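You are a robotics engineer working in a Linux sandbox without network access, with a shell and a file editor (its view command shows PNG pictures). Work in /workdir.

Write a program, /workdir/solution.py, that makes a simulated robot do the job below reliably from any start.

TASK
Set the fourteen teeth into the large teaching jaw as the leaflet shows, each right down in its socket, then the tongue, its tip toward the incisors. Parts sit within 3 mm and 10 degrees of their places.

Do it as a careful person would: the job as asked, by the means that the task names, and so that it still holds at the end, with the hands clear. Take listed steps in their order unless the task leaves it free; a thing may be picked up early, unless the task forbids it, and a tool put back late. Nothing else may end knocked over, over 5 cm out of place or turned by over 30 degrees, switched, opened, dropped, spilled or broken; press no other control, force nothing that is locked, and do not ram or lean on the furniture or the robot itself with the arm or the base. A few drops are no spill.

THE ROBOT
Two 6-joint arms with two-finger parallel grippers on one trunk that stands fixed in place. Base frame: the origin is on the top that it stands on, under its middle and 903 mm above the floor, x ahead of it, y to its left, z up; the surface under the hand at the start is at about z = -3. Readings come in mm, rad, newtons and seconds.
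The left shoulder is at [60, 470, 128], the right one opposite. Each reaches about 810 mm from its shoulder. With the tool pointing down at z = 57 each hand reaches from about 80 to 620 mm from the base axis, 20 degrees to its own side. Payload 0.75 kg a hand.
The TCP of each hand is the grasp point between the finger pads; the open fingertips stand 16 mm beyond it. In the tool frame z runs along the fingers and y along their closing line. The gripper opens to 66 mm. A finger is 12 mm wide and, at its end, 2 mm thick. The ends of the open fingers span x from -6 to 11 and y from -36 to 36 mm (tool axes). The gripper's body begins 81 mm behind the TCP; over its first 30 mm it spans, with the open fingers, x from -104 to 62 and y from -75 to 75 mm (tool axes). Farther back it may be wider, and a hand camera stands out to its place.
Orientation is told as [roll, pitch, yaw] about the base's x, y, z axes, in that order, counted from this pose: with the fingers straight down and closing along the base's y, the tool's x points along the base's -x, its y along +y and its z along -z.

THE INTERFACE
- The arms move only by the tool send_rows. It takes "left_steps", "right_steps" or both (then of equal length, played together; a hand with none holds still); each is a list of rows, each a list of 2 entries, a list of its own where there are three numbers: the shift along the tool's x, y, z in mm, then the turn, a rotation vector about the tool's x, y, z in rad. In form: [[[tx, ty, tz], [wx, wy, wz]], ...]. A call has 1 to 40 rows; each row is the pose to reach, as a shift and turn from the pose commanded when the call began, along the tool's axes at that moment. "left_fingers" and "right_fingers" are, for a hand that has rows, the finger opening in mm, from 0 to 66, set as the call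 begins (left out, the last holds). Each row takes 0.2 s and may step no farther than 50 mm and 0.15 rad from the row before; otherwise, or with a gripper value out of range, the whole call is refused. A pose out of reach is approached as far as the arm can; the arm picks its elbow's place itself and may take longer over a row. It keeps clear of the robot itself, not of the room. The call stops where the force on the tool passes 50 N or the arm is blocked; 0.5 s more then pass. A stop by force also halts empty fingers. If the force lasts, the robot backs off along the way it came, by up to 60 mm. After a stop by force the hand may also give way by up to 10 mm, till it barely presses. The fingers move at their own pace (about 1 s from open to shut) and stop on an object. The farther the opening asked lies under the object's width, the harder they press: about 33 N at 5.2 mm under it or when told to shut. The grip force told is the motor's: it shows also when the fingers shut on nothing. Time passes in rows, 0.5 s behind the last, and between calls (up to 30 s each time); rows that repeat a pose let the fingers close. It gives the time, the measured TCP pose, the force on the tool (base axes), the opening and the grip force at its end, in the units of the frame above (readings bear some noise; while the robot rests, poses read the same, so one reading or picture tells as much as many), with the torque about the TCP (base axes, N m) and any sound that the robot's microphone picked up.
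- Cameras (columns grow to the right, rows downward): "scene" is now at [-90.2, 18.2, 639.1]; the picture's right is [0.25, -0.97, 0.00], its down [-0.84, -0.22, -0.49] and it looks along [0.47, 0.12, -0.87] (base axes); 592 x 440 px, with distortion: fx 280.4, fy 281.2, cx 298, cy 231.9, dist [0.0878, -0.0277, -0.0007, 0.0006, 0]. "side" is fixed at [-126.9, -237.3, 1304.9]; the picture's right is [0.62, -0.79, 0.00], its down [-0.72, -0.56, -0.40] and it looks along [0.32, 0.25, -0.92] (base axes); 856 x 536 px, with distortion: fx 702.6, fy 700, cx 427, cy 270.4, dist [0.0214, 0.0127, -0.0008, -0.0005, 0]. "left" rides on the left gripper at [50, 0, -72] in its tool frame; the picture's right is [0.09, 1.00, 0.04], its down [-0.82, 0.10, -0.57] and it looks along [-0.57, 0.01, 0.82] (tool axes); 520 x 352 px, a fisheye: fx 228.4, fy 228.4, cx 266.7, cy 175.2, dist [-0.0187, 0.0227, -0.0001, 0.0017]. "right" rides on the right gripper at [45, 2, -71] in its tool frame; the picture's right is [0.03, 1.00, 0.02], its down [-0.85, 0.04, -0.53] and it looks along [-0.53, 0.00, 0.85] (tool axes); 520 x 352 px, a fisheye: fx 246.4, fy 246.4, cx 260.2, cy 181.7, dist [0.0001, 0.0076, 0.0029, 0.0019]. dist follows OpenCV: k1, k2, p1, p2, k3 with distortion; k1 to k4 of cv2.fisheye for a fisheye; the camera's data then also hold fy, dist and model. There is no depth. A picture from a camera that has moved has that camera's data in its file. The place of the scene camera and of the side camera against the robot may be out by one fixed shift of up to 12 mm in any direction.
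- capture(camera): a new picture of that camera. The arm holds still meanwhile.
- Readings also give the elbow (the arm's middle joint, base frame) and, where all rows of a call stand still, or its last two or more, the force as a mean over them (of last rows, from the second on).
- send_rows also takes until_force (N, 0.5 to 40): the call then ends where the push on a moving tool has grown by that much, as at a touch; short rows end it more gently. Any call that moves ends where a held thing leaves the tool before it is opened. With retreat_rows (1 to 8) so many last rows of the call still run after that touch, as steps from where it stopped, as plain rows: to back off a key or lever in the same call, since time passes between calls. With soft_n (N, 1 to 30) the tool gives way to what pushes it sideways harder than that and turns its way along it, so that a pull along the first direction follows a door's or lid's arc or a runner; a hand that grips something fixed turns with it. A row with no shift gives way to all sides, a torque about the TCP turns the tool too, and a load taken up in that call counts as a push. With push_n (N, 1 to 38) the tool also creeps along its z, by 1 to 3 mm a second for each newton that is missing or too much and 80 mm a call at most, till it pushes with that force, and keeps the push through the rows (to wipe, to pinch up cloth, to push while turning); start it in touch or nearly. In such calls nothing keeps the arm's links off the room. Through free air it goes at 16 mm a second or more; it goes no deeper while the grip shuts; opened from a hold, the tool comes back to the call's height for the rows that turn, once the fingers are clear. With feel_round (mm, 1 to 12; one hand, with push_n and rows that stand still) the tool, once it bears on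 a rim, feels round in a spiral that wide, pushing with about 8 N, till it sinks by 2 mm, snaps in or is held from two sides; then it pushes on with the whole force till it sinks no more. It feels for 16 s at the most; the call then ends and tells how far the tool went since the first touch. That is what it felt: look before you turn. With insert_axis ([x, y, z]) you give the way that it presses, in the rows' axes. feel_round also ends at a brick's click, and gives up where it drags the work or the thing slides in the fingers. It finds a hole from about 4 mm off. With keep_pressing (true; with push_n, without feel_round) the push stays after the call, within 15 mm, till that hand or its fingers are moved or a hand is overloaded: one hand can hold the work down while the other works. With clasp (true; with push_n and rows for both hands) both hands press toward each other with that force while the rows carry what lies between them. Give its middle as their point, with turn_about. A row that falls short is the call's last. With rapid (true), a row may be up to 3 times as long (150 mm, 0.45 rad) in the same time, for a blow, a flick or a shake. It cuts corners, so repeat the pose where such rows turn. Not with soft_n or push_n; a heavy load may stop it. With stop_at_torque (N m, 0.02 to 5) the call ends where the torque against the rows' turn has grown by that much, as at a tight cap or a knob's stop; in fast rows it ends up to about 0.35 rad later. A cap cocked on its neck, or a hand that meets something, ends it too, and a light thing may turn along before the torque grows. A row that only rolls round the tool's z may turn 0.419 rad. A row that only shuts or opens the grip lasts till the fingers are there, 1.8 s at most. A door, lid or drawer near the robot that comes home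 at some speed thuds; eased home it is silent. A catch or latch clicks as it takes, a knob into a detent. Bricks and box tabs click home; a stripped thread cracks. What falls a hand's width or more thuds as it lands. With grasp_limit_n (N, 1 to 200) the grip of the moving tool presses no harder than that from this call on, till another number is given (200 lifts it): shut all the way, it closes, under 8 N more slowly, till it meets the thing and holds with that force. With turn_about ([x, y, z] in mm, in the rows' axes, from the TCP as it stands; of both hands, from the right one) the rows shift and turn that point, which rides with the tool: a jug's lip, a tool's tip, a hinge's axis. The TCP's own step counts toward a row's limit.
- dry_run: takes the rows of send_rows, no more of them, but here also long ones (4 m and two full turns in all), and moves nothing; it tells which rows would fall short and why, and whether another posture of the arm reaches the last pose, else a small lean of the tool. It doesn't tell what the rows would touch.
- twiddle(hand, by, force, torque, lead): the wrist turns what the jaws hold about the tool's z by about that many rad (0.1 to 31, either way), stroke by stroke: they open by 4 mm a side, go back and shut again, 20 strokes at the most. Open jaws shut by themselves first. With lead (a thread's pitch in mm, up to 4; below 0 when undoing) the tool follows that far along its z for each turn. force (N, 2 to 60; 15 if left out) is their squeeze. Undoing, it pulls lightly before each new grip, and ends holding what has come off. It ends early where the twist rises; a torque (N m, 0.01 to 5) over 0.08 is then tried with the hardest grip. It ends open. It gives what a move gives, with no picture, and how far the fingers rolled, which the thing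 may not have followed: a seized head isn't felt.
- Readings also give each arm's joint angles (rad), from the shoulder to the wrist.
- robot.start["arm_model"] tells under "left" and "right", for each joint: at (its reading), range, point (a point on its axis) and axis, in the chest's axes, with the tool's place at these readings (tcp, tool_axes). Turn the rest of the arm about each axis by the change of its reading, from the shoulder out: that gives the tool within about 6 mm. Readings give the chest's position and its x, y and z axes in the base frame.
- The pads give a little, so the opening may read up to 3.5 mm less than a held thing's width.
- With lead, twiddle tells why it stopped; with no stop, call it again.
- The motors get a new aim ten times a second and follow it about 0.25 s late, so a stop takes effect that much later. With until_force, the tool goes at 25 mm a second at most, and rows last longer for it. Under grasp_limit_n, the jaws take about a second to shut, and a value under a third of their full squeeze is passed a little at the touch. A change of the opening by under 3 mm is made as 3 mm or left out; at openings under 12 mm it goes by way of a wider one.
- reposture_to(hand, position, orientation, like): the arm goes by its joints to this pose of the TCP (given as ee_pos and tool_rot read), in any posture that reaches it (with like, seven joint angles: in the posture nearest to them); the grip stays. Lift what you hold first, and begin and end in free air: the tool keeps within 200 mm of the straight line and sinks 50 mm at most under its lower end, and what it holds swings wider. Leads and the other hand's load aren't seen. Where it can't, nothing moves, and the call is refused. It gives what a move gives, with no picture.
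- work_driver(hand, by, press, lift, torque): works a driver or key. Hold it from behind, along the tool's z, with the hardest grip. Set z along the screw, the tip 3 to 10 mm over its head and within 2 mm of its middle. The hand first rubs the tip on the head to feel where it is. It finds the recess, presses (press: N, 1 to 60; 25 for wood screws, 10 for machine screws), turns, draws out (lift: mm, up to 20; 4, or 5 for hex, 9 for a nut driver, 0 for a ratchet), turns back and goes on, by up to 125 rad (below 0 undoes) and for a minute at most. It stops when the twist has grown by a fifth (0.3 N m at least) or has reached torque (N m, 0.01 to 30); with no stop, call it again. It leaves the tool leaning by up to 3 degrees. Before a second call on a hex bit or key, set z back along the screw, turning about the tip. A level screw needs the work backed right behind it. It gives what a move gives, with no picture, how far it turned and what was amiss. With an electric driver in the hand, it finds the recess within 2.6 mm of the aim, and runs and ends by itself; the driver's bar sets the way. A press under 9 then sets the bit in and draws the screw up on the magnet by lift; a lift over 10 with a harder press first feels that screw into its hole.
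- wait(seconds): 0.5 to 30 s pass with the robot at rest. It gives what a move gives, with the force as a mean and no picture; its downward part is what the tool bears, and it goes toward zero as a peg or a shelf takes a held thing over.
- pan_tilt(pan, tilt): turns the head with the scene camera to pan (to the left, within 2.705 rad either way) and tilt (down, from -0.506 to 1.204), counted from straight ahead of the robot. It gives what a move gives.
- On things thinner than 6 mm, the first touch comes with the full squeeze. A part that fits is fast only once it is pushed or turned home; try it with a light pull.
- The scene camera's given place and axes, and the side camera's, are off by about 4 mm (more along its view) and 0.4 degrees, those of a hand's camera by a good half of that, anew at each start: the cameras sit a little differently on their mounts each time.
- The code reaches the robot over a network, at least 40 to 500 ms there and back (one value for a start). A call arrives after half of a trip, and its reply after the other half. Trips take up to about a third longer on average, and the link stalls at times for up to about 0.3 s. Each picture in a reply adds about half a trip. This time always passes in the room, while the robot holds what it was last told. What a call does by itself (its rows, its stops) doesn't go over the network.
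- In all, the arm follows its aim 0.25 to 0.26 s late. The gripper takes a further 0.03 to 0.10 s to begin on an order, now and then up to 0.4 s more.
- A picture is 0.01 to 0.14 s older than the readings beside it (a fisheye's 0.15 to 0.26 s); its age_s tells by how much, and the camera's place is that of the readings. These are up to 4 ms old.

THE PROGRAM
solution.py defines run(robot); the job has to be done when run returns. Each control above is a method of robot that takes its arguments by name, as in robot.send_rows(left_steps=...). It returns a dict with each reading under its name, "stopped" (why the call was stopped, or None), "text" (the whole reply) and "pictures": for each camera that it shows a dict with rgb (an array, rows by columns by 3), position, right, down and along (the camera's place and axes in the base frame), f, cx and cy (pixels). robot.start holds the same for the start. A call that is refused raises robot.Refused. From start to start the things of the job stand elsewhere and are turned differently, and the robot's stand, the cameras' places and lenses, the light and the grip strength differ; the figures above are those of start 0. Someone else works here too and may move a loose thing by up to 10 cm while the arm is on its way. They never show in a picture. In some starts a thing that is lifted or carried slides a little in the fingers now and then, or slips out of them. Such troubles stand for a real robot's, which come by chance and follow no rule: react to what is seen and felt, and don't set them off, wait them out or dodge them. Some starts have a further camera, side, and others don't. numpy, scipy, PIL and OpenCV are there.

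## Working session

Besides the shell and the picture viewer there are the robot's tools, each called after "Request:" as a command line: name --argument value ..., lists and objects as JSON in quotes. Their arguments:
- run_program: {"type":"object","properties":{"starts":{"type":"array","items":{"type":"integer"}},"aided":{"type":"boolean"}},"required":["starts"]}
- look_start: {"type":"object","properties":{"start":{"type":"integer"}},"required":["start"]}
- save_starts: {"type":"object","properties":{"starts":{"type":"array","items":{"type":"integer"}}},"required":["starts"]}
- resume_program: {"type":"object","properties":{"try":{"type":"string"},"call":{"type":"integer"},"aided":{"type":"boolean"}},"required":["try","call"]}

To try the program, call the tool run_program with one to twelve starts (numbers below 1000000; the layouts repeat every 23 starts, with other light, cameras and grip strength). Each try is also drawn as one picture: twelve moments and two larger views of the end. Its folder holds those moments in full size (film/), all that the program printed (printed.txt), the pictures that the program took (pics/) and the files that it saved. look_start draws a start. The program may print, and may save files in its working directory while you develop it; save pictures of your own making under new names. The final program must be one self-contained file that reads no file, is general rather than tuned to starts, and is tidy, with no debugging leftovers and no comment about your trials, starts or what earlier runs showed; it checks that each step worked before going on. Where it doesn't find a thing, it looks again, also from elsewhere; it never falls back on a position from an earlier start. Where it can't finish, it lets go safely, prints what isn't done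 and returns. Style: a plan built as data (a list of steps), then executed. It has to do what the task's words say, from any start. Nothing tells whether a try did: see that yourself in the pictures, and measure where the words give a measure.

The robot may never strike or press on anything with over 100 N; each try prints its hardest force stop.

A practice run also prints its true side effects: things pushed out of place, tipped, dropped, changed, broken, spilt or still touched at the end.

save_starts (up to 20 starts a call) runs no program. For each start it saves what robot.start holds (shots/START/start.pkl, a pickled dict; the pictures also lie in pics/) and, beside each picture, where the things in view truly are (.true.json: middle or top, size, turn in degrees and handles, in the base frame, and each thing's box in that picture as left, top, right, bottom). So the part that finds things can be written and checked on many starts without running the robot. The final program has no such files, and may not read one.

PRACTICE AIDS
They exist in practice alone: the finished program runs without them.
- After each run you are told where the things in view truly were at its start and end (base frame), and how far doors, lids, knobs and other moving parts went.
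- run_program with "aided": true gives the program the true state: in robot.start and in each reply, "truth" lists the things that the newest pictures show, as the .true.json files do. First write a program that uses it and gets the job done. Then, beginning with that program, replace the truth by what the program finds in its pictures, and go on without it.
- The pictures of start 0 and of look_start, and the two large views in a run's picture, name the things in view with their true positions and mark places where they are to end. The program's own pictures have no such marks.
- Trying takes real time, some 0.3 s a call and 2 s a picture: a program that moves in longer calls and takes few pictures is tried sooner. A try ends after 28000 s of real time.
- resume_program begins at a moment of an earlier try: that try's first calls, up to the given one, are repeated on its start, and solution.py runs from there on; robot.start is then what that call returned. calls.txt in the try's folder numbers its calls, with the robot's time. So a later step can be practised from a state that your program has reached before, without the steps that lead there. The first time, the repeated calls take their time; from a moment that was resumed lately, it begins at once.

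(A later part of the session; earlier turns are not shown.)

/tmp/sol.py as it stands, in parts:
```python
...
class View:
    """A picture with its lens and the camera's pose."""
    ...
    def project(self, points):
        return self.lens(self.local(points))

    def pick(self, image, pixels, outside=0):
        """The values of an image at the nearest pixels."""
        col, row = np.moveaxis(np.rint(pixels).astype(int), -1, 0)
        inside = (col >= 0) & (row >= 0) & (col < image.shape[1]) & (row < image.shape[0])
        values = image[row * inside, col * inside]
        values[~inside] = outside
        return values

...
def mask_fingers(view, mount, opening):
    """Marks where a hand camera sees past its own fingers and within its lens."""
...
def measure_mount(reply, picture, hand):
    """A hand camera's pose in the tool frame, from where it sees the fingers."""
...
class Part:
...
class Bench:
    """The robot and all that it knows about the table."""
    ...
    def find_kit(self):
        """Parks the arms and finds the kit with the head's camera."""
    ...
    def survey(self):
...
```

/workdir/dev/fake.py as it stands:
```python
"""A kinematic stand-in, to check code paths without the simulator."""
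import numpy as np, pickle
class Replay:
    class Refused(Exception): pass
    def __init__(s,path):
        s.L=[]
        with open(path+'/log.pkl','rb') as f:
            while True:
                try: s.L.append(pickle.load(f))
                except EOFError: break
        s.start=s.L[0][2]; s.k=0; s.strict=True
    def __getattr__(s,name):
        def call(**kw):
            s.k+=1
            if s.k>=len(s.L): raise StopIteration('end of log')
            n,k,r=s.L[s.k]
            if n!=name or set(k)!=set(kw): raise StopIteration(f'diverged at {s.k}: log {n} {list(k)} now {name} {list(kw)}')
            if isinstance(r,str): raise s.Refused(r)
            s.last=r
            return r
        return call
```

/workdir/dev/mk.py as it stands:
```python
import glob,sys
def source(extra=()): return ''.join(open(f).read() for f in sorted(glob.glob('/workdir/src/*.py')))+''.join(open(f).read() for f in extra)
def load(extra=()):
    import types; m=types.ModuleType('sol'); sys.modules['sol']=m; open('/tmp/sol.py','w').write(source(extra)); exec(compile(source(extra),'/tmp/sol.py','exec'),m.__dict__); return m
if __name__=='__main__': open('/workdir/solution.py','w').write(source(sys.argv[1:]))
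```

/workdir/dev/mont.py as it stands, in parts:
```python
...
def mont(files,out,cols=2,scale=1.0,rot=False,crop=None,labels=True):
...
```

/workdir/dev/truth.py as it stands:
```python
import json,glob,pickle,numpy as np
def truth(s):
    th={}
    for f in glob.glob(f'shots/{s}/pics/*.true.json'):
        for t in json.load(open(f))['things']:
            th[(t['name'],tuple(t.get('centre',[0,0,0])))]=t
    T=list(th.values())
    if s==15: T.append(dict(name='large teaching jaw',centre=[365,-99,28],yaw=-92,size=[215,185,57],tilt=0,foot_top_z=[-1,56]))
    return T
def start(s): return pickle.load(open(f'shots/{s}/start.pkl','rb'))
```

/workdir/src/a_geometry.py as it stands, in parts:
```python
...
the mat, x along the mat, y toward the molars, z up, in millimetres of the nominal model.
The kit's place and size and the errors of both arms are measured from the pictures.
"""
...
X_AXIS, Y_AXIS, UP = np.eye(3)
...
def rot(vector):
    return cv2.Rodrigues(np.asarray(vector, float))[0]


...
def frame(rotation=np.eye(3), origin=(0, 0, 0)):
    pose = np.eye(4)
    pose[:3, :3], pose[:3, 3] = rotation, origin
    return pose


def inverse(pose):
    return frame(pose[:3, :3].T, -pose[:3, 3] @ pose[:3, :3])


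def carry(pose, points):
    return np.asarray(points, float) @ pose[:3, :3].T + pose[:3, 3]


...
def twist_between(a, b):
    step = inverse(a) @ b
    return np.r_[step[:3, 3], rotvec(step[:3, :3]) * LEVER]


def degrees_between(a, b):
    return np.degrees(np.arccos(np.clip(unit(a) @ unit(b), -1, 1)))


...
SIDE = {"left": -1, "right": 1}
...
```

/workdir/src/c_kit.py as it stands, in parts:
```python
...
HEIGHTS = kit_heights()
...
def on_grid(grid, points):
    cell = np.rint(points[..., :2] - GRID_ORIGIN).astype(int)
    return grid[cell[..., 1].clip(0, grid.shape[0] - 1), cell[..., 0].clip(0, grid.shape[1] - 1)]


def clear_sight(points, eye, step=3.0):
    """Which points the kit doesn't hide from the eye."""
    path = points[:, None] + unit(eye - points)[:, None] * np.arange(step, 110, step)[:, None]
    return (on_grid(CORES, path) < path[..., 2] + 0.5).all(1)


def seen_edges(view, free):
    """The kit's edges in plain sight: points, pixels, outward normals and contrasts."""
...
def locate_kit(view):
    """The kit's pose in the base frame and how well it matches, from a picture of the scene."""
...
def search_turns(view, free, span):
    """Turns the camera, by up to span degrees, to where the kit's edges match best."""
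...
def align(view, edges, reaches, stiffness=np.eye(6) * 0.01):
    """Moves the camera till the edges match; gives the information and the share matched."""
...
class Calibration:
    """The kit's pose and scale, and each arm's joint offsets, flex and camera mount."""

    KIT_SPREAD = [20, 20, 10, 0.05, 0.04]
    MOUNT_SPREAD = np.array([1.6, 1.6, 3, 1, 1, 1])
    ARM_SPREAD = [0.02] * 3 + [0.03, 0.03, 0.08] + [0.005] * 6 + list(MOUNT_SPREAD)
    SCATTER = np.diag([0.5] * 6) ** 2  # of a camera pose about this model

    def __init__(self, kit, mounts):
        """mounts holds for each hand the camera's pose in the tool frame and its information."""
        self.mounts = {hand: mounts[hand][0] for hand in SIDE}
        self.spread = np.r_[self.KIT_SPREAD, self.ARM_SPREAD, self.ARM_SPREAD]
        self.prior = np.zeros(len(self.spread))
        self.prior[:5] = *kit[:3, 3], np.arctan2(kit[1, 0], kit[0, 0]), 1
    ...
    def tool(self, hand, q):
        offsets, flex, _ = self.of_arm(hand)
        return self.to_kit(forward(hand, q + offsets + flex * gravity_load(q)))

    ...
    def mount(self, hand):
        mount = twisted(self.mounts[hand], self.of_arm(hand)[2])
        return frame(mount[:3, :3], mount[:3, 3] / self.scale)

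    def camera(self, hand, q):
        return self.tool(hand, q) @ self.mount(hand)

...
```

Request:
run_program --starts '[0,8,12,14,16,19]' --aided true

```text
start 0: the program ran to its end; ended at 129 s after 41 calls; force stops 0; side effects: none; picture: runs/009_start0/film.png
truly, at the start (base frame, mm): large incisor middle [257.0, 207.0, 37.0], turned -117.0 degrees; large incisor middle [304.0, -123.0, 34.0], turned -83.0 degrees; large canine middle [313.0, 261.0, 39.0], turned 149.0 degrees; large premolar middle [199.0, -148.0, 27.0], turned 130.0 degrees; large premolar middle [483.0, 166.0, 35.0], turned 102.0 degrees; large molar middle [341.0, -180.0, 32.0], turned -16.0 degrees; large molar middle [511.0, 304.0, 24.0], turned -179.0 degrees; large incisor middle [287.0, -205.0, 34.0], turned -163.0 degrees; large incisor middle [403.0, 274.0, 34.0], turned -15.0 degrees; large canine middle [268.0, -122.0, 39.0], turned 102.0 degrees; large premolar middle [214.0, 278.0, 27.0], turned -169.0 degrees; large premolar middle [189.0, 12.0, 6.0], turned 89.0 degrees; large molar middle [480.0, 259.0, 32.0], turned -2.0 degrees; large molar middle [374.0, 240.0, 32.0], turned 84.0 degrees; model tongue middle [440.0, -189.0, 31.0], turned -91.0 degrees; large teaching jaw middle [357.0, 31.0, 35.0], turned -91.0 degrees
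truly, at the end (base frame, mm): large incisor middle [257.0, 207.0, 37.0], turned -117.0 degrees; large incisor middle [304.0, -123.0, 34.0], turned -83.0 degrees; large canine middle [313.0, 261.0, 39.0], turned 149.0 degrees; large premolar middle [199.0, -148.0, 27.0], turned 130.0 degrees; large premolar middle [483.0, 166.0, 35.0], turned 102.0 degrees; large molar middle [341.0, -180.0, 32.0], turned -16.0 degrees; large molar middle [511.0, 304.0, 24.0], turned -179.0 degrees; large incisor middle [287.0, -205.0, 34.0], turned -163.0 degrees; large incisor middle [403.0, 274.0, 34.0], turned -15.0 degrees; large canine middle [268.0, -122.0, 39.0], turned 102.0 degrees; large premolar middle [214.0, 278.0, 27.0], turned -169.0 degrees; large premolar middle [189.0, 12.0, 6.0], turned 89.0 degrees; large molar middle [480.0, 259.0, 32.0], turned -2.0 degrees; large molar middle [374.0, 240.0, 32.0], turned 84.0 degrees; model tongue middle [440.0, -189.0, 31.0], turned -91.0 degrees; large teaching jaw middle [357.0, 31.0, 35.0], turned -91.0 degrees
share [81.7 84.7 83.4 78.7 87.5 70.1 81.8 69.2 84.8 75.8 76.6 71.7 81.  82.2 83.  75.2] kit [364.8  30.2   8.3] -90.8 1.017
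left [-20.6  -6.3  -4.6  55.  -26.5   3.5] [ 0.   9.5 -1.   1.1 -0.   0. ] [ 0.3 -0.1 -0.  -0.3 -0.7 -0.1]
right [  9.7   3.3  -5.6 -17.9 -53.3  35.8] [ 0.   2.9 -0.3 -2.9  1.8  0. ] [-0.  -0.2 -0.  -0.6  0.   0. ]
[0.4 1.2 0.6 0.8 0.6 0.4]
calls 41 real 99 cpu 10

start 8: the program ran to its end; ended at 140 s after 41 calls; force stops 0; side effects: none; picture: runs/009_start8/film.png
truly, at the start (base frame, mm): large incisor middle [239.0, 92.0, 38.0], turned -101.0 degrees; large incisor middle [309.0, -246.0, 38.0], turned -77.0 degrees; large canine middle [290.0, 149.0, 40.0], turned -48.0 degrees; large premolar middle [501.0, -351.0, 28.0], turned -77.0 degrees; large premolar middle [371.0, 153.0, 35.0], turned -21.0 degrees; large molar middle [364.0, -244.0, 35.0], turned 2.0 degrees; large molar middle [294.0, 249.0, 25.0], turned -95.0 degrees; large incisor middle [313.0, -350.0, 35.0], turned -22.0 degrees; large incisor middle [343.0, 176.0, 35.0], turned 7.0 degrees; large canine middle [275.0, -236.0, 40.0], turned 42.0 degrees; large premolar middle [481.0, 167.0, 28.0], turned -89.0 degrees; large premolar middle [211.0, -204.0, 28.0], turned -135.0 degrees; large molar middle [496.0, -43.0, 10.0], turned 90.0 degrees; large molar middle [315.0, 65.0, 32.0], turned 29.0 degrees; model tongue middle [443.0, -285.0, 32.0], turned -88.0 degrees; large teaching jaw middle [348.0, -74.0, 36.0], turned -88.0 degrees
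truly, at the end (base frame, mm): large incisor middle [239.0, 92.0, 38.0], turned -101.0 degrees; large incisor middle [309.0, -246.0, 38.0], turned -77.0 degrees; large canine middle [290.0, 149.0, 40.0], turned -48.0 degrees; large premolar middle [501.0, -351.0, 28.0], turned -77.0 degrees; large premolar middle [371.0, 153.0, 35.0], turned -21.0 degrees; large molar middle [364.0, -244.0, 35.0], turned 2.0 degrees; large molar middle [294.0, 249.0, 25.0], turned -95.0 degrees; large incisor middle [313.0, -350.0, 35.0], turned -22.0 degrees; large incisor middle [343.0, 176.0, 35.0], turned 7.0 degrees; large canine middle [275.0, -236.0, 40.0], turned 42.0 degrees; large premolar middle [481.0, 167.0, 28.0], turned -89.0 degrees; large premolar middle [211.0, -204.0, 28.0], turned -135.0 degrees; large molar middle [496.0, -43.0, 10.0], turned 90.0 degrees; large molar middle [315.0, 65.0, 32.0], turned 29.0 degrees; model tongue middle [443.0, -285.0, 32.0], turned -88.0 degrees; large teaching jaw middle [348.0, -74.0, 36.0], turned -88.0 degrees
share [82.7 79.1 83.7 75.7 81.2 67.1 80.7 71.2 81.6 75.8 78.7 69.2 76.  79.3 82.7 70.7] kit [345.2 -74.1   6.1] -87.6 1.0
left [  7.9  -2.5  -0.1 -14.   -8.2 -13.2] [0.  6.7 2.9 0.2 1.2 0. ] [ 0.2 -0.2 -0.  -0.6 -0.5 -0.1]
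right [  7.8  -3.4   7.5 -11.8  -9.6  50.1] [ 0.   7.   0.3  1.6 -0.3  0. ] [ 0.2 -0.4  0.  -0.9 -0.4  0.1]
[0.8 0.9 0.7 0.9 0.6 0.5]
calls 41 real 108 cpu 10

start 12: the program ran to its end; ended at 132 s after 41 calls; force stops 0; side effects: none; picture: runs/009_start12/film.png
truly, at the start (base frame, mm): large incisor middle [257.0, 142.0, 31.0], turned -23.0 degrees; large incisor middle [277.0, -177.0, 31.0], turned -9.0 degrees; large canine middle [320.0, 238.0, 39.0], turned 65.0 degrees; large premolar middle [302.0, -319.0, 10.0], turned 172.0 degrees; large premolar middle [377.0, 158.0, 34.0], turned 69.0 degrees; large molar middle [351.0, -207.0, 28.0], turned 71.0 degrees; large molar middle [361.0, 313.0, 21.0], turned 115.0 degrees; large incisor middle [290.0, -221.0, 31.0], turned 0.0 degrees; large incisor middle [380.0, 236.0, 34.0], turned 54.0 degrees; large canine middle [222.0, -163.0, 36.0], turned -79.0 degrees; large premolar middle [485.0, 245.0, 24.0], turned 115.0 degrees; large premolar middle [396.0, -304.0, 24.0], turned 36.0 degrees; large molar middle [421.0, 196.0, 28.0], turned -47.0 degrees; large molar middle [284.0, 117.0, 28.0], turned 11.0 degrees; model tongue middle [427.0, -216.0, 28.0], turned -89.0 degrees; large teaching jaw middle [350.0, -6.0, 32.0], turned -92.0 degrees
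truly, at the end (base frame, mm): large incisor middle [257.0, 142.0, 31.0], turned -23.0 degrees; large incisor middle [277.0, -177.0, 31.0], turned -9.0 degrees; large canine middle [320.0, 238.0, 39.0], turned 65.0 degrees; large premolar middle [302.0, -319.0, 10.0], turned 172.0 degrees; large premolar middle [377.0, 158.0, 34.0], turned 69.0 degrees; large molar middle [351.0, -207.0, 28.0], turned 71.0 degrees; large molar middle [361.0, 313.0, 21.0], turned 115.0 degrees; large incisor middle [290.0, -221.0, 31.0], turned 0.0 degrees; large incisor middle [380.0, 236.0, 34.0], turned 54.0 degrees; large canine middle [222.0, -163.0, 36.0], turned -79.0 degrees; large premolar middle [485.0, 245.0, 24.0], turned 115.0 degrees; large premolar middle [396.0, -304.0, 24.0], turned 36.0 degrees; large molar middle [421.0, 196.0, 28.0], turned -47.0 degrees; large molar middle [284.0, 117.0, 28.0], turned 11.0 degrees; model tongue middle [427.0, -216.0, 28.0], turned -89.0 degrees; leaflet middle [611.0, -15.0, 128.0], turned -91.0 degrees
share [82.7 75.4 74.5 76.  84.5 71.7 79.7 76.5 82.5 75.4 74.1 67.5 81.7 85.8 80.7 74.7] kit [348.2  -3.8   3.8] -91.5 0.967
left [  9.7  -4.4  -0.9 -33.4  13.1 -26.8] [ 0.   8.2 -0.1  0.3 -0.5  0. ] [ 0.2 -0.3  0.  -0.7 -0.3  0. ]
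right [-0.4 -1.5 -0.2 21.4 -7.1  9.8] [ 0.   5.2  0.2 -1.1  1.4  0. ] [-0.1 -0.2  0.  -0.6  0.2  0. ]
[0.6 0.8 0.6 0.8 0.5 0.4]
calls 41 real 100 cpu 10

start 14: the program ran to its end; ended at 125 s after 41 calls; force stops 0; side effects: none; picture: runs/009_start14/film.png
truly, at the start (base frame, mm): large incisor middle [253.0, 117.0, 36.0], turned 36.0 degrees; large incisor middle [315.0, -215.0, 36.0], turned 99.0 degrees; large canine middle [321.0, 221.0, 45.0], turned -102.0 degrees; large premolar middle [215.0, -231.0, 8.0], turned 164.0 degrees; large premolar middle [387.0, 143.0, 40.0], turned -100.0 degrees; large molar middle [388.0, -199.0, 37.0], turned -81.0 degrees; large molar middle [257.0, 291.0, 13.0], turned -161.0 degrees; large incisor middle [336.0, -282.0, 39.0], turned -88.0 degrees; large incisor middle [390.0, 206.0, 36.0], turned 162.0 degrees; large canine middle [284.0, -223.0, 42.0], turned 96.0 degrees; large premolar middle [198.0, 250.0, 29.0], turned 30.0 degrees; large premolar middle [227.0, -78.0, 29.0], turned -90.0 degrees; large molar middle [456.0, 178.0, 34.0], turned 116.0 degrees; large molar middle [326.0, 170.0, 34.0], turned 32.0 degrees; model tongue middle [467.0, -240.0, 33.0], turned -88.0 degrees; large teaching jaw middle [371.0, -29.0, 37.0], turned -88.0 degrees
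truly, at the end (base frame, mm): large incisor middle [253.0, 117.0, 36.0], turned 36.0 degrees; large incisor middle [315.0, -215.0, 36.0], turned 99.0 degrees; large canine middle [321.0, 221.0, 45.0], turned -102.0 degrees; large premolar middle [215.0, -231.0, 8.0], turned 164.0 degrees; large premolar middle [387.0, 143.0, 40.0], turned -100.0 degrees; large molar middle [388.0, -199.0, 37.0], turned -81.0 degrees; large molar middle [257.0, 291.0, 13.0], turned -161.0 degrees; large incisor middle [336.0, -282.0, 39.0], turned -88.0 degrees; large incisor middle [390.0, 206.0, 36.0], turned 162.0 degrees; large canine middle [284.0, -223.0, 42.0], turned 96.0 degrees; large premolar middle [198.0, 250.0, 29.0], turned 30.0 degrees; large premolar middle [227.0, -78.0, 29.0], turned -90.0 degrees; large molar middle [456.0, 178.0, 34.0], turned 116.0 degrees; large molar middle [326.0, 170.0, 34.0], turned 32.0 degrees; model tongue middle [467.0, -240.0, 33.0], turned -88.0 degrees; large teaching jaw middle [371.0, -29.0, 37.0], turned -88.0 degrees
share [84.1 76.8 83.5 74.3 82.  60.1 79.1 83.3 84.2 76.9 79.2 72.3 80.4 76.2 86.  66.5] kit [368.4 -26.2  11.3] -87.4 0.999
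left [-3.3 -3.7 -0.4  2.3 20.5 34.7] [ 0.   7.3 -0.1 -5.3 -0.9  0. ] [ 0.2 -0.2 -0.  -0.5 -0.4 -0. ]
right [-19.6  -5.   -6.4  69.1  11.5  -5.3] [ 0.   8.2 -1.2 -2.   1.8  0. ] [-0.2 -0.2  0.  -0.6  0.4  0.1]
[0.5 1.4 0.6 1.2 0.7 0.6]
calls 41 real 99 cpu 11

start 16: the program ran to its end; ended at 128 s after 41 calls; force stops 0; side effects: none; picture: runs/009_start16/film.png
truly, at the start (base frame, mm): large incisor middle [233.0, 95.0, 36.0], turned 76.0 degrees; large incisor middle [298.0, -250.0, 36.0], turned 50.0 degrees; large canine middle [309.0, 156.0, 38.0], turned 50.0 degrees; large premolar middle [195.0, -251.0, 26.0], turned 140.0 degrees; large premolar middle [495.0, -54.0, 4.0], turned -177.0 degrees; large molar middle [355.0, -294.0, 31.0], turned 13.0 degrees; large molar middle [181.0, 209.0, 23.0], turned -49.0 degrees; large incisor middle [281.0, -334.0, 33.0], turned -72.0 degrees; large incisor middle [348.0, 207.0, 33.0], turned 87.0 degrees; large canine middle [242.0, -251.0, 42.0], turned -168.0 degrees; large premolar middle [485.0, 204.0, 26.0], turned -26.0 degrees; large premolar middle [217.0, -148.0, 33.0], turned -159.0 degrees; large molar middle [423.0, 100.0, 33.0], turned 1.0 degrees; large molar middle [331.0, 121.0, 31.0], turned -81.0 degrees; model tongue middle [433.0, -291.0, 30.0], turned -89.0 degrees; large teaching jaw middle [340.0, -75.0, 34.0], turned -89.0 degrees
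truly, at the end (base frame, mm): large incisor middle [233.0, 95.0, 36.0], turned 76.0 degrees; large incisor middle [298.0, -250.0, 36.0], turned 50.0 degrees; large canine middle [309.0, 156.0, 38.0], turned 50.0 degrees; large premolar middle [195.0, -251.0, 26.0], turned 140.0 degrees; large premolar middle [495.0, -54.0, 4.0], turned -177.0 degrees; large molar middle [355.0, -294.0, 31.0], turned 13.0 degrees; large molar middle [181.0, 209.0, 23.0], turned -49.0 degrees; large incisor middle [281.0, -334.0, 33.0], turned -72.0 degrees; large incisor middle [348.0, 207.0, 33.0], turned 87.0 degrees; large canine middle [242.0, -251.0, 42.0], turned -168.0 degrees; large premolar middle [485.0, 204.0, 26.0], turned -26.0 degrees; large premolar middle [217.0, -148.0, 33.0], turned -159.0 degrees; large molar middle [423.0, 100.0, 33.0], turned 1.0 degrees; large molar middle [331.0, 121.0, 31.0], turned -81.0 degrees; model tongue middle [433.0, -291.0, 30.0], turned -89.0 degrees; large teaching jaw middle [340.0, -75.0, 34.0], turned -89.0 degrees
share [78.9 81.4 78.8 77.4 89.2 67.4 78.9 82.2 80.3 72.3 80.6 69.7 78.3 79.6 86.1 78.5] kit [340.9 -80.7   4.9] -89.4 1.016
left [ 10.3   4.7  -8.1  12.7 -33.7  44.3] [ 0.   3.1  0.5 -1.7  0.7  0. ] [-0.2 -0.3 -0.  -0.7  0.3 -0.1]
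right [-11.    2.6  -5.9 -11.3  30.9  56.6] [ 0.   6.  -0.4  1.2  0.2  0. ] [-0.  -0.1  0.  -0.3  0.1  0.1]
[0.5 1.  0.4 0.8 0.4 0.4]
calls 41 real 101 cpu 10

start 19: the program ran to its end; ended at 129 s after 41 calls; force stops 0; side effects: none; picture: runs/009_start19/film.png
truly, at the start (base frame, mm): large incisor middle [217.0, 221.0, 34.0], turned 157.0 degrees; large incisor middle [320.0, -111.0, 34.0], turned -133.0 degrees; large canine middle [277.0, 283.0, 42.0], turned 94.0 degrees; large premolar middle [434.0, -230.0, 34.0], turned -31.0 degrees; large premolar middle [451.0, 218.0, 27.0], turned -114.0 degrees; large molar middle [484.0, 87.0, 14.0], turned -83.0 degrees; large molar middle [251.0, 238.0, 31.0], turned 48.0 degrees; large incisor middle [321.0, -211.0, 37.0], turned -9.0 degrees; large incisor middle [338.0, 289.0, 37.0], turned -41.0 degrees; large canine middle [258.0, -138.0, 42.0], turned -95.0 degrees; large premolar middle [168.0, 249.0, 27.0], turned -178.0 degrees; large premolar middle [271.0, -241.0, 34.0], turned -178.0 degrees; large molar middle [368.0, 262.0, 31.0], turned 90.0 degrees; large molar middle [313.0, 232.0, 31.0], turned 16.0 degrees; model tongue middle [447.0, -162.0, 30.0], turned -84.0 degrees; large teaching jaw middle [341.0, 40.0, 35.0], turned -84.0 degrees
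truly, at the end (base frame, mm): large incisor middle [217.0, 221.0, 34.0], turned 157.0 degrees; large incisor middle [320.0, -111.0, 34.0], turned -133.0 degrees; large canine middle [277.0, 283.0, 42.0], turned 94.0 degrees; large premolar middle [434.0, -230.0, 34.0], turned -31.0 degrees; large premolar middle [451.0, 218.0, 27.0], turned -114.0 degrees; large molar middle [484.0, 87.0, 14.0], turned -83.0 degrees; large molar middle [251.0, 238.0, 31.0], turned 48.0 degrees; large incisor middle [321.0, -211.0, 37.0], turned -9.0 degrees; large incisor middle [338.0, 289.0, 37.0], turned -41.0 degrees; large canine middle [258.0, -138.0, 42.0], turned -95.0 degrees; large premolar middle [168.0, 249.0, 27.0], turned -178.0 degrees; large premolar middle [271.0, -241.0, 34.0], turned -178.0 degrees; large molar middle [368.0, 262.0, 31.0], turned 90.0 degrees; large molar middle [313.0, 232.0, 31.0], turned 16.0 degrees; model tongue middle [447.0, -162.0, 30.0], turned -84.0 degrees; leaflet middle [601.0, 50.0, 127.0], turned -86.0 degrees
share [82.9 80.4 81.1 76.5 84.1 71.  80.9 90.5 83.7 78.4 80.5 70.3 83.7 89.4 87.4 65.8] kit [339.2  36.9   8.6] -83.8 0.986
left [-33.4  -6.8  -8.1  97.3  15.8  25.4] [ 0.   7.1  0.3 -0.6 -0.   0. ] [ 0.2 -0.3 -0.  -0.7 -0.4 -0. ]
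right [ 18.2   0.3  -6.5 -48.1   4.5  28.7] [ 0.   7.9 -0.2 -2.5  0.6  0. ] [ 0.1 -0.3  0.  -0.8 -0.2  0. ]
[0.6 1.  0.8 0.9 0.6 0.6]
calls 41 real 101 cpu 10
```

```bash
cd /workdir; cat > dev/t17.py <<'E'
import sys,time,glob,pickle; sys.path.insert(0,'dev')
import mk; S=mk.load(); from sol import *
from fake import Replay
np.set_printoptions(precision=2,suppress=True,linewidth=200)
def bench(d):
    r=Replay(d); b=Bench(r); b.find_kit(); b.survey()
    T={}
    for n,k,rep in r.L:
        for t in rep.get('truth',[]): T[(t['name'],tuple(t.get('centre',[0,0,0])))]=t
    b.truth=list(T.values()); b.robot=None
    for a in b.arms.values(): a.robot=None
    return b
if __name__=='__main__':
  for d in sys.argv[1:]:
    b=bench(d); pickle.dump(b,open('v/b%s.pkl'%d.split('start')[-1],'wb')); c=b.calibration
    j=[t for t in b.truth if 'jaw' in t['name']]; l=[t for t in b.truth if 'leaf' in t['name']]
    e=np.array([twist_between(c.tool(v.hand,v.q),v.pose@inverse(c.mount(v.hand))) for v in b.views])
    chi=[(lambda m:m@w@m)(twist_between(c.camera(h,q),cam)) for h,q,cam,w,s in c.sightings]
    print(d,c.values[:3]-[*j[0]['centre'][:2],j[0]['foot_top_z'][0]] if j else None,e.std(0),np.mean(chi).round(1),l and (l[0]['size'],l[0]['tilt'],l[0]['foot_top_z']))
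E
python3 dev/t17.py runs/009*
```

```text
runs/009_start0 [ 7.78 -0.77  3.28] [0.5  0.44 0.58 0.48 0.47 0.31] 7.8 ([394.0, 181.0, 249.0], 0, [-3.0, 246.0])
runs/009_start12 [-1.76  2.15  0.81] [0.23 0.31 0.54 0.39 0.47 0.27] 5.3 ([420.0, 193.0, 265.0], 0, [-4.0, 261.0])
runs/009_start14 [-2.63  2.78  3.27] [0.41 0.47 0.61 0.54 0.65 0.48] 10.8 ([409.0, 188.0, 259.0], 0, [0.0, 259.0])
runs/009_start16 [ 0.9  -5.68  0.88] [0.3  0.3  0.36 0.29 0.43 0.32] 5.0 ([389.0, 179.0, 246.0], 0, [-4.0, 242.0])
runs/009_start19 [-1.79 -3.1   3.58] [0.36 0.31 0.79 0.51 0.57 0.31] 8.3 ([408.0, 187.0, 258.0], 0, [-2.0, 255.0])
runs/009_start8 [-2.76 -0.05  0.14] [0.26 0.44 0.75 0.44 0.66 0.35] 8.4 ([397.0, 182.0, 251.0], 0, [-1.0, 249.0])
```

```bash
cd /workdir; python3 - <<'E'
s=open('src/c_kit.py').read()
s=s.replace("ARM_SPREAD = [0.02] * 3 + [0.03, 0.03, 0.08] + [0.005] * 6 + list(MOUNT_SPREAD)","ARM_SPREAD = [0.02, 0.01, 0.01, 0.06, 0.035, 0.05] + [0.007] * 6 + list(MOUNT_SPREAD)")
open('src/c_kit.py','w').write(s)
E
cat > dev/t18.py <<'E'
import sys,time,glob,pickle; sys.path.insert(0,'dev')
import mk; S=mk.load(); from sol import *
from truth import *; from mont import mont
np.set_printoptions(precision=2,suppress=True,linewidth=200)
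NECK=dict(incisor=31,canine=37.5,premolar=33,molar=27.7); HT=dict(incisor=57,canine=68,premolar=58,molar=52.5,tongue=45)
def jawpose(T):
    j=[t for t in T if 'jaw' in t['name']][0]; return j
def truth_parts(T,yaw=None,scale=None):
    j=jawpose(T); yaw=np.radians(j['yaw']) if yaw is None else yaw; K=frame(rot(UP*yaw),[*j['centre'][:2],j['foot_top_z'][0]]); out=[]
    scale=scale or np.mean([t['size'][2]/68 for t in T if 'canine' in t['name']])
    for t in T:
        k=t['name'].split()[-1]
        if k in HT:
            c=carry(inverse(K),t['centre'])/scale; R=rot(UP*(np.radians(t['yaw'])-yaw)); p=Part(k,frame(R,c-UP*HT[k]/2)); p.tilt=t['tilt']; p.centre=c; out.append(p)
    return out
if __name__=='__main__':
  ims=[]
  for s in [int(a) for a in sys.argv[1:]]:
    st=start(s); T=truth(s); sv=View(st['pictures']['scene']); kit,_=locate_kit(sv); parts=truth_parts(T)
    for h in SIDE:
        v=View(st['pictures'][h]); m=measure_mount(st,st['pictures'][h],h)[0]; v.pose=inverse(kit)@v.pose; mask_fingers(v,m,66)
        search_turns(v,v.free,8); _,share=align(v,lambda:seen_edges(v,v.free),(8,8,5,3,2,2))
        if share<.55: continue
        rng=np.random.default_rng(0)
        def samp(P):
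            u=v.project(P); ok=v.pick(v.free,u)&clear_sight(P+UP,v.eye); return v.pick(v.rgb,u)[ok].astype(float)
        G=np.c_[rng.uniform(-320,320,6000),rng.uniform(-220,140,6000),np.zeros(6000)]; G[:,2]=on_grid(HEIGHTS,G)
        ok=on_grid(cv2.erode(HEIGHTS,np.ones((7,7))),G)==on_grid(cv2.dilate(HEIGHTS,np.ones((7,7))),G)
        cl={n:samp(G[ok&(abs(G[:,2]-z)<.1)]) for n,z in (('table',-8),('mat',0),('holder',18),('base',14.7),('gum',58.5))}
        up=[p for p in parts if p.tilt<5 and p.kind!='tongue']
        cl['crown']=samp(np.vstack([p.pose[:3,3]+rng.uniform(-3,3,(40,3))+UP*rng.uniform(NECK[p.kind]+8,HT[p.kind]-8,(40,1)) for p in up]))
        cl['root']=samp(np.vstack([p.pose[:3,3]+rng.uniform(-1,1,(20,3))+UP*rng.uniform(15,22,(20,1)) for p in up if degrees_between(v.eye-p.pose[:3,3],UP)>35]+[[0,0,-100.]]))
        f=lambda c:np.log(c+8)@np.array([[1,0,-1],[.5,-1,.5],[1/3,1/3,1/3]]).T
        ref=np.median(f(cl['table']),0)
        im=np.full((300,300,3),255,np.uint8); cv2.line(im,(110,0),(110,300),(0,0,0),1); cv2.line(im,(0,200),(300,200),(0,0,0),1)
        for n,col in (('mat',(0,0,0)),('table',(150,150,150)),('holder',(255,200,0)),('gum',(255,0,255)),('base',(0,200,0)),('root',(0,140,255)),('crown',(0,0,255))):
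            for a,b,c in (f(cl[n])-ref)[:300]: cv2.circle(im,(int(110+a*200),int(200-b*400)),1,col,-1)
        cv2.putText(im,f'{s}{h[0]}',(3,14),0,.5,(0,0,0),1); ims.append(im)
        print(s,h[0],np.median(cl['table'],0),' '.join(f'{n} {np.median(f(cl[n])-ref,0)}' for n in ('mat','base','gum','crown','root') if len(cl[n])>3))
  mont(ims[:30],'v/a.png',6)
E
python3 dev/t18.py 0 1 2 3 4 5 6 7 8 9 10 13 16 17 18 20 2>&1 | grep -v Warn
```

```text
0 l [206. 212. 206.] mat [-0.08 -0.02 -0.63] base [ 0.13  0.06 -0.06] gum [ 0.42  0.37 -0.83] crown [ 0.16 -0.01 -0.04] root [ 0.45 -0.01 -0.66]
0 r [162. 162. 152.] mat [-0.09 -0.01 -0.55] base [ 0.12  0.03 -0.01] gum [ 0.49  0.37 -0.83] crown [ 0.2  -0.02  0.03] root [ 0.32 -0.05 -0.4 ]
1 l [120. 130. 120.] mat [-0.11 -0.04 -0.42] base [0.17 0.03 0.27] gum [ 0.67  0.4  -0.62] crown [ 0.17 -0.01  0.51]
1 r [157. 156. 151.] mat [-0.12 -0.04 -0.54] base [0.15 0.03 0.05] gum [ 0.6   0.38 -0.76] crown [ 0.15 -0.01  0.3 ] root [ 0.42 -0.05 -0.41]
2 l [123. 118. 113.] mat [-0.11 -0.02 -0.56] base [0.17 0.04 0.37] gum [ 0.67  0.41 -0.44] crown [ 0.21 -0.01  0.42] root [ 0.36  0.03 -0.54]
2 r [133. 123. 117.] mat [-0.12 -0.02 -0.61] base [0.18 0.04 0.28] gum [ 0.71  0.38 -0.46] crown [ 0.19 -0.01  0.32] root [ 0.48 -0.07 -0.29]
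3 l [138. 141. 137.] mat [-0.11 -0.03 -0.34] base [0.18 0.04 0.38] gum [ 0.58  0.33 -0.16] crown [0.13 0.02 0.54]
3 r [141. 155. 148.] mat [-0.09 -0.02 -0.49] base [0.14 0.03 0.11] gum [ 0.48  0.26 -0.48] crown [ 0.18 -0.    0.34] root [ 0.42 -0.05 -0.22]
4 l [126. 133. 151.] mat [-0.15 -0.01 -0.68] base [0.2  0.05 0.08] gum [ 0.61  0.37 -0.76] crown [ 0.22 -0.01  0.18] root [ 0.6  -0.11 -0.57]
4 r [129. 131. 137.] mat [-0.13 -0.01 -0.48] base [0.18 0.05 0.29] gum [ 0.57  0.37 -0.56] crown [ 0.19 -0.01  0.32] root [ 0.48 -0.07 -0.32]
5 l [146. 136. 142.] mat [-0.11 -0.03 -0.54] base [0.19 0.04 0.18] gum [ 0.72  0.44 -0.78] crown [ 0.2  -0.02  0.27] root [ 0.55  0.01 -0.45]
5 r [178. 188. 204.] mat [-0.11 -0.03 -0.56] base [0.15 0.02 0.16] gum [ 0.61  0.34 -0.78] crown [ 0.14 -0.01  0.15] root [ 0.38 -0.04 -0.39]
6 l [113. 127. 123.] mat [-0.12 -0.   -0.58] base [0.16 0.07 0.21] gum [ 0.44  0.42 -0.45] crown [0.19 0.01 0.39] root [ 0.53  0.01 -0.24]
6 r [151. 152. 168.] mat [-0.16  0.   -0.64] base [ 0.19  0.06 -0.  ] gum [ 0.61  0.47 -0.83] crown [ 0.2  -0.01  0.2 ] root [ 0.45 -0.08 -0.36]
7 l [117. 132. 135.] mat [-0.1   0.   -0.46] base [0.16 0.01 0.33] gum [ 0.64  0.19 -0.26] crown [ 0.2  -0.01  0.46] root [ 0.33 -0.03 -0.47]
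7 r [135. 138. 136.] mat [-0.11 -0.01 -0.5 ] base [0.17 0.02 0.2 ] gum [ 0.68  0.3  -0.65] crown [0.19 0.   0.31] root [ 0.42 -0.03 -0.31]
8 l [111. 104. 103.] mat [-0.12 -0.01 -0.65] base [0.16 0.   0.14] gum [ 0.75  0.19 -0.62] crown [ 0.18 -0.02  0.28] root [ 0.38 -0.04 -0.39]
8 r [132. 127. 121.] mat [-0.12 -0.01 -0.58] base [ 0.2  -0.    0.17] gum [ 0.91  0.17 -0.73] crown [ 0.2  -0.03  0.37] root [ 0.5  -0.09 -0.3 ]
9 l [124. 135. 139.] mat [-0.09 -0.01 -0.68] base [0.15 0.02 0.23] gum [ 0.58  0.23 -0.51] crown [ 0.21 -0.01  0.39]
9 r [136. 153. 155.] mat [-0.11 -0.01 -0.72] base [0.15 0.02 0.08] gum [ 0.56  0.23 -0.54] crown [ 0.18 -0.    0.3 ] root [ 0.38 -0.03 -0.33]
10 l [145. 150. 154.] mat [-0.08 -0.   -0.56] base [0.19 0.   0.25] gum [ 0.82  0.19 -0.59] crown [ 0.2  -0.03  0.34] root [ 0.3  -0.08 -0.36]
10 r [145. 113. 113.] mat [-0.11 -0.   -0.5 ] base [0.24 0.   0.14] gum [ 0.9   0.24 -0.49] crown [ 0.24 -0.05  0.39]
13 l [136. 150. 136.] mat [-0.08 -0.01 -0.44] base [0.14 0.03 0.12] gum [ 0.48  0.24 -0.54] crown [ 0.16 -0.01  0.33] root [ 0.4  -0.02 -0.38]
13 r [117. 113. 106.] mat [-0.1  -0.02 -0.46] base [0.15 0.03 0.04] gum [ 0.55  0.31 -0.64] crown [ 0.19 -0.01  0.37] root [ 0.34 -0.03 -0.41]
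16 l [165. 170. 178.] mat [-0.13 -0.02 -0.39] base [0.18 0.03 0.24] gum [ 0.84  0.37 -0.72] crown [ 0.14 -0.02  0.35] root [ 0.49 -0.08 -0.34]
16 r [135. 161. 165.] mat [-0.11 -0.02 -0.37] base [0.15 0.03 0.21] gum [ 0.64  0.34 -0.77] crown [0.11 0.01 0.38] root [ 0.42 -0.07 -0.19]
17 l [114.5 111.  118. ] mat [-0.12 -0.03 -0.39] base [0.19 0.04 0.26] gum [ 0.68  0.33 -0.48] crown [ 0.23 -0.02  0.48] root [ 0.43 -0.03 -0.22]
17 r [127. 124. 133.] mat [-0.13 -0.04 -0.44] base [0.16 0.03 0.23] gum [ 0.57  0.34 -0.43] crown [ 0.19 -0.01  0.39] root [ 0.39 -0.05 -0.16]
18 l [124. 118. 108.] mat [-0.12 -0.02 -0.42] base [0.16 0.04 0.19] gum [ 0.54  0.36 -0.53] crown [ 0.21 -0.01  0.41] root [ 0.4  -0.03 -0.36]
18 r [122. 113. 116.] mat [-0.14 -0.01 -0.43] base [0.16 0.03 0.2 ] gum [ 0.59  0.37 -0.76] crown [ 0.23 -0.02  0.37] root [ 0.5  -0.06 -0.26]
20 l [136. 159. 168.] mat [-0.11  0.   -0.56] base [0.17 0.05 0.01] gum [ 0.55  0.35 -0.57] crown [0.22 0.01 0.2 ] root [ 0.2  -0.01 -0.18]
20 r [165. 182. 207.] mat [-0.12 -0.   -0.56] base [0.2  0.07 0.01] gum [ 0.63  0.42 -0.78] crown [0.22 0.02 0.11] root [ 0.47 -0.05 -0.4 ]
```

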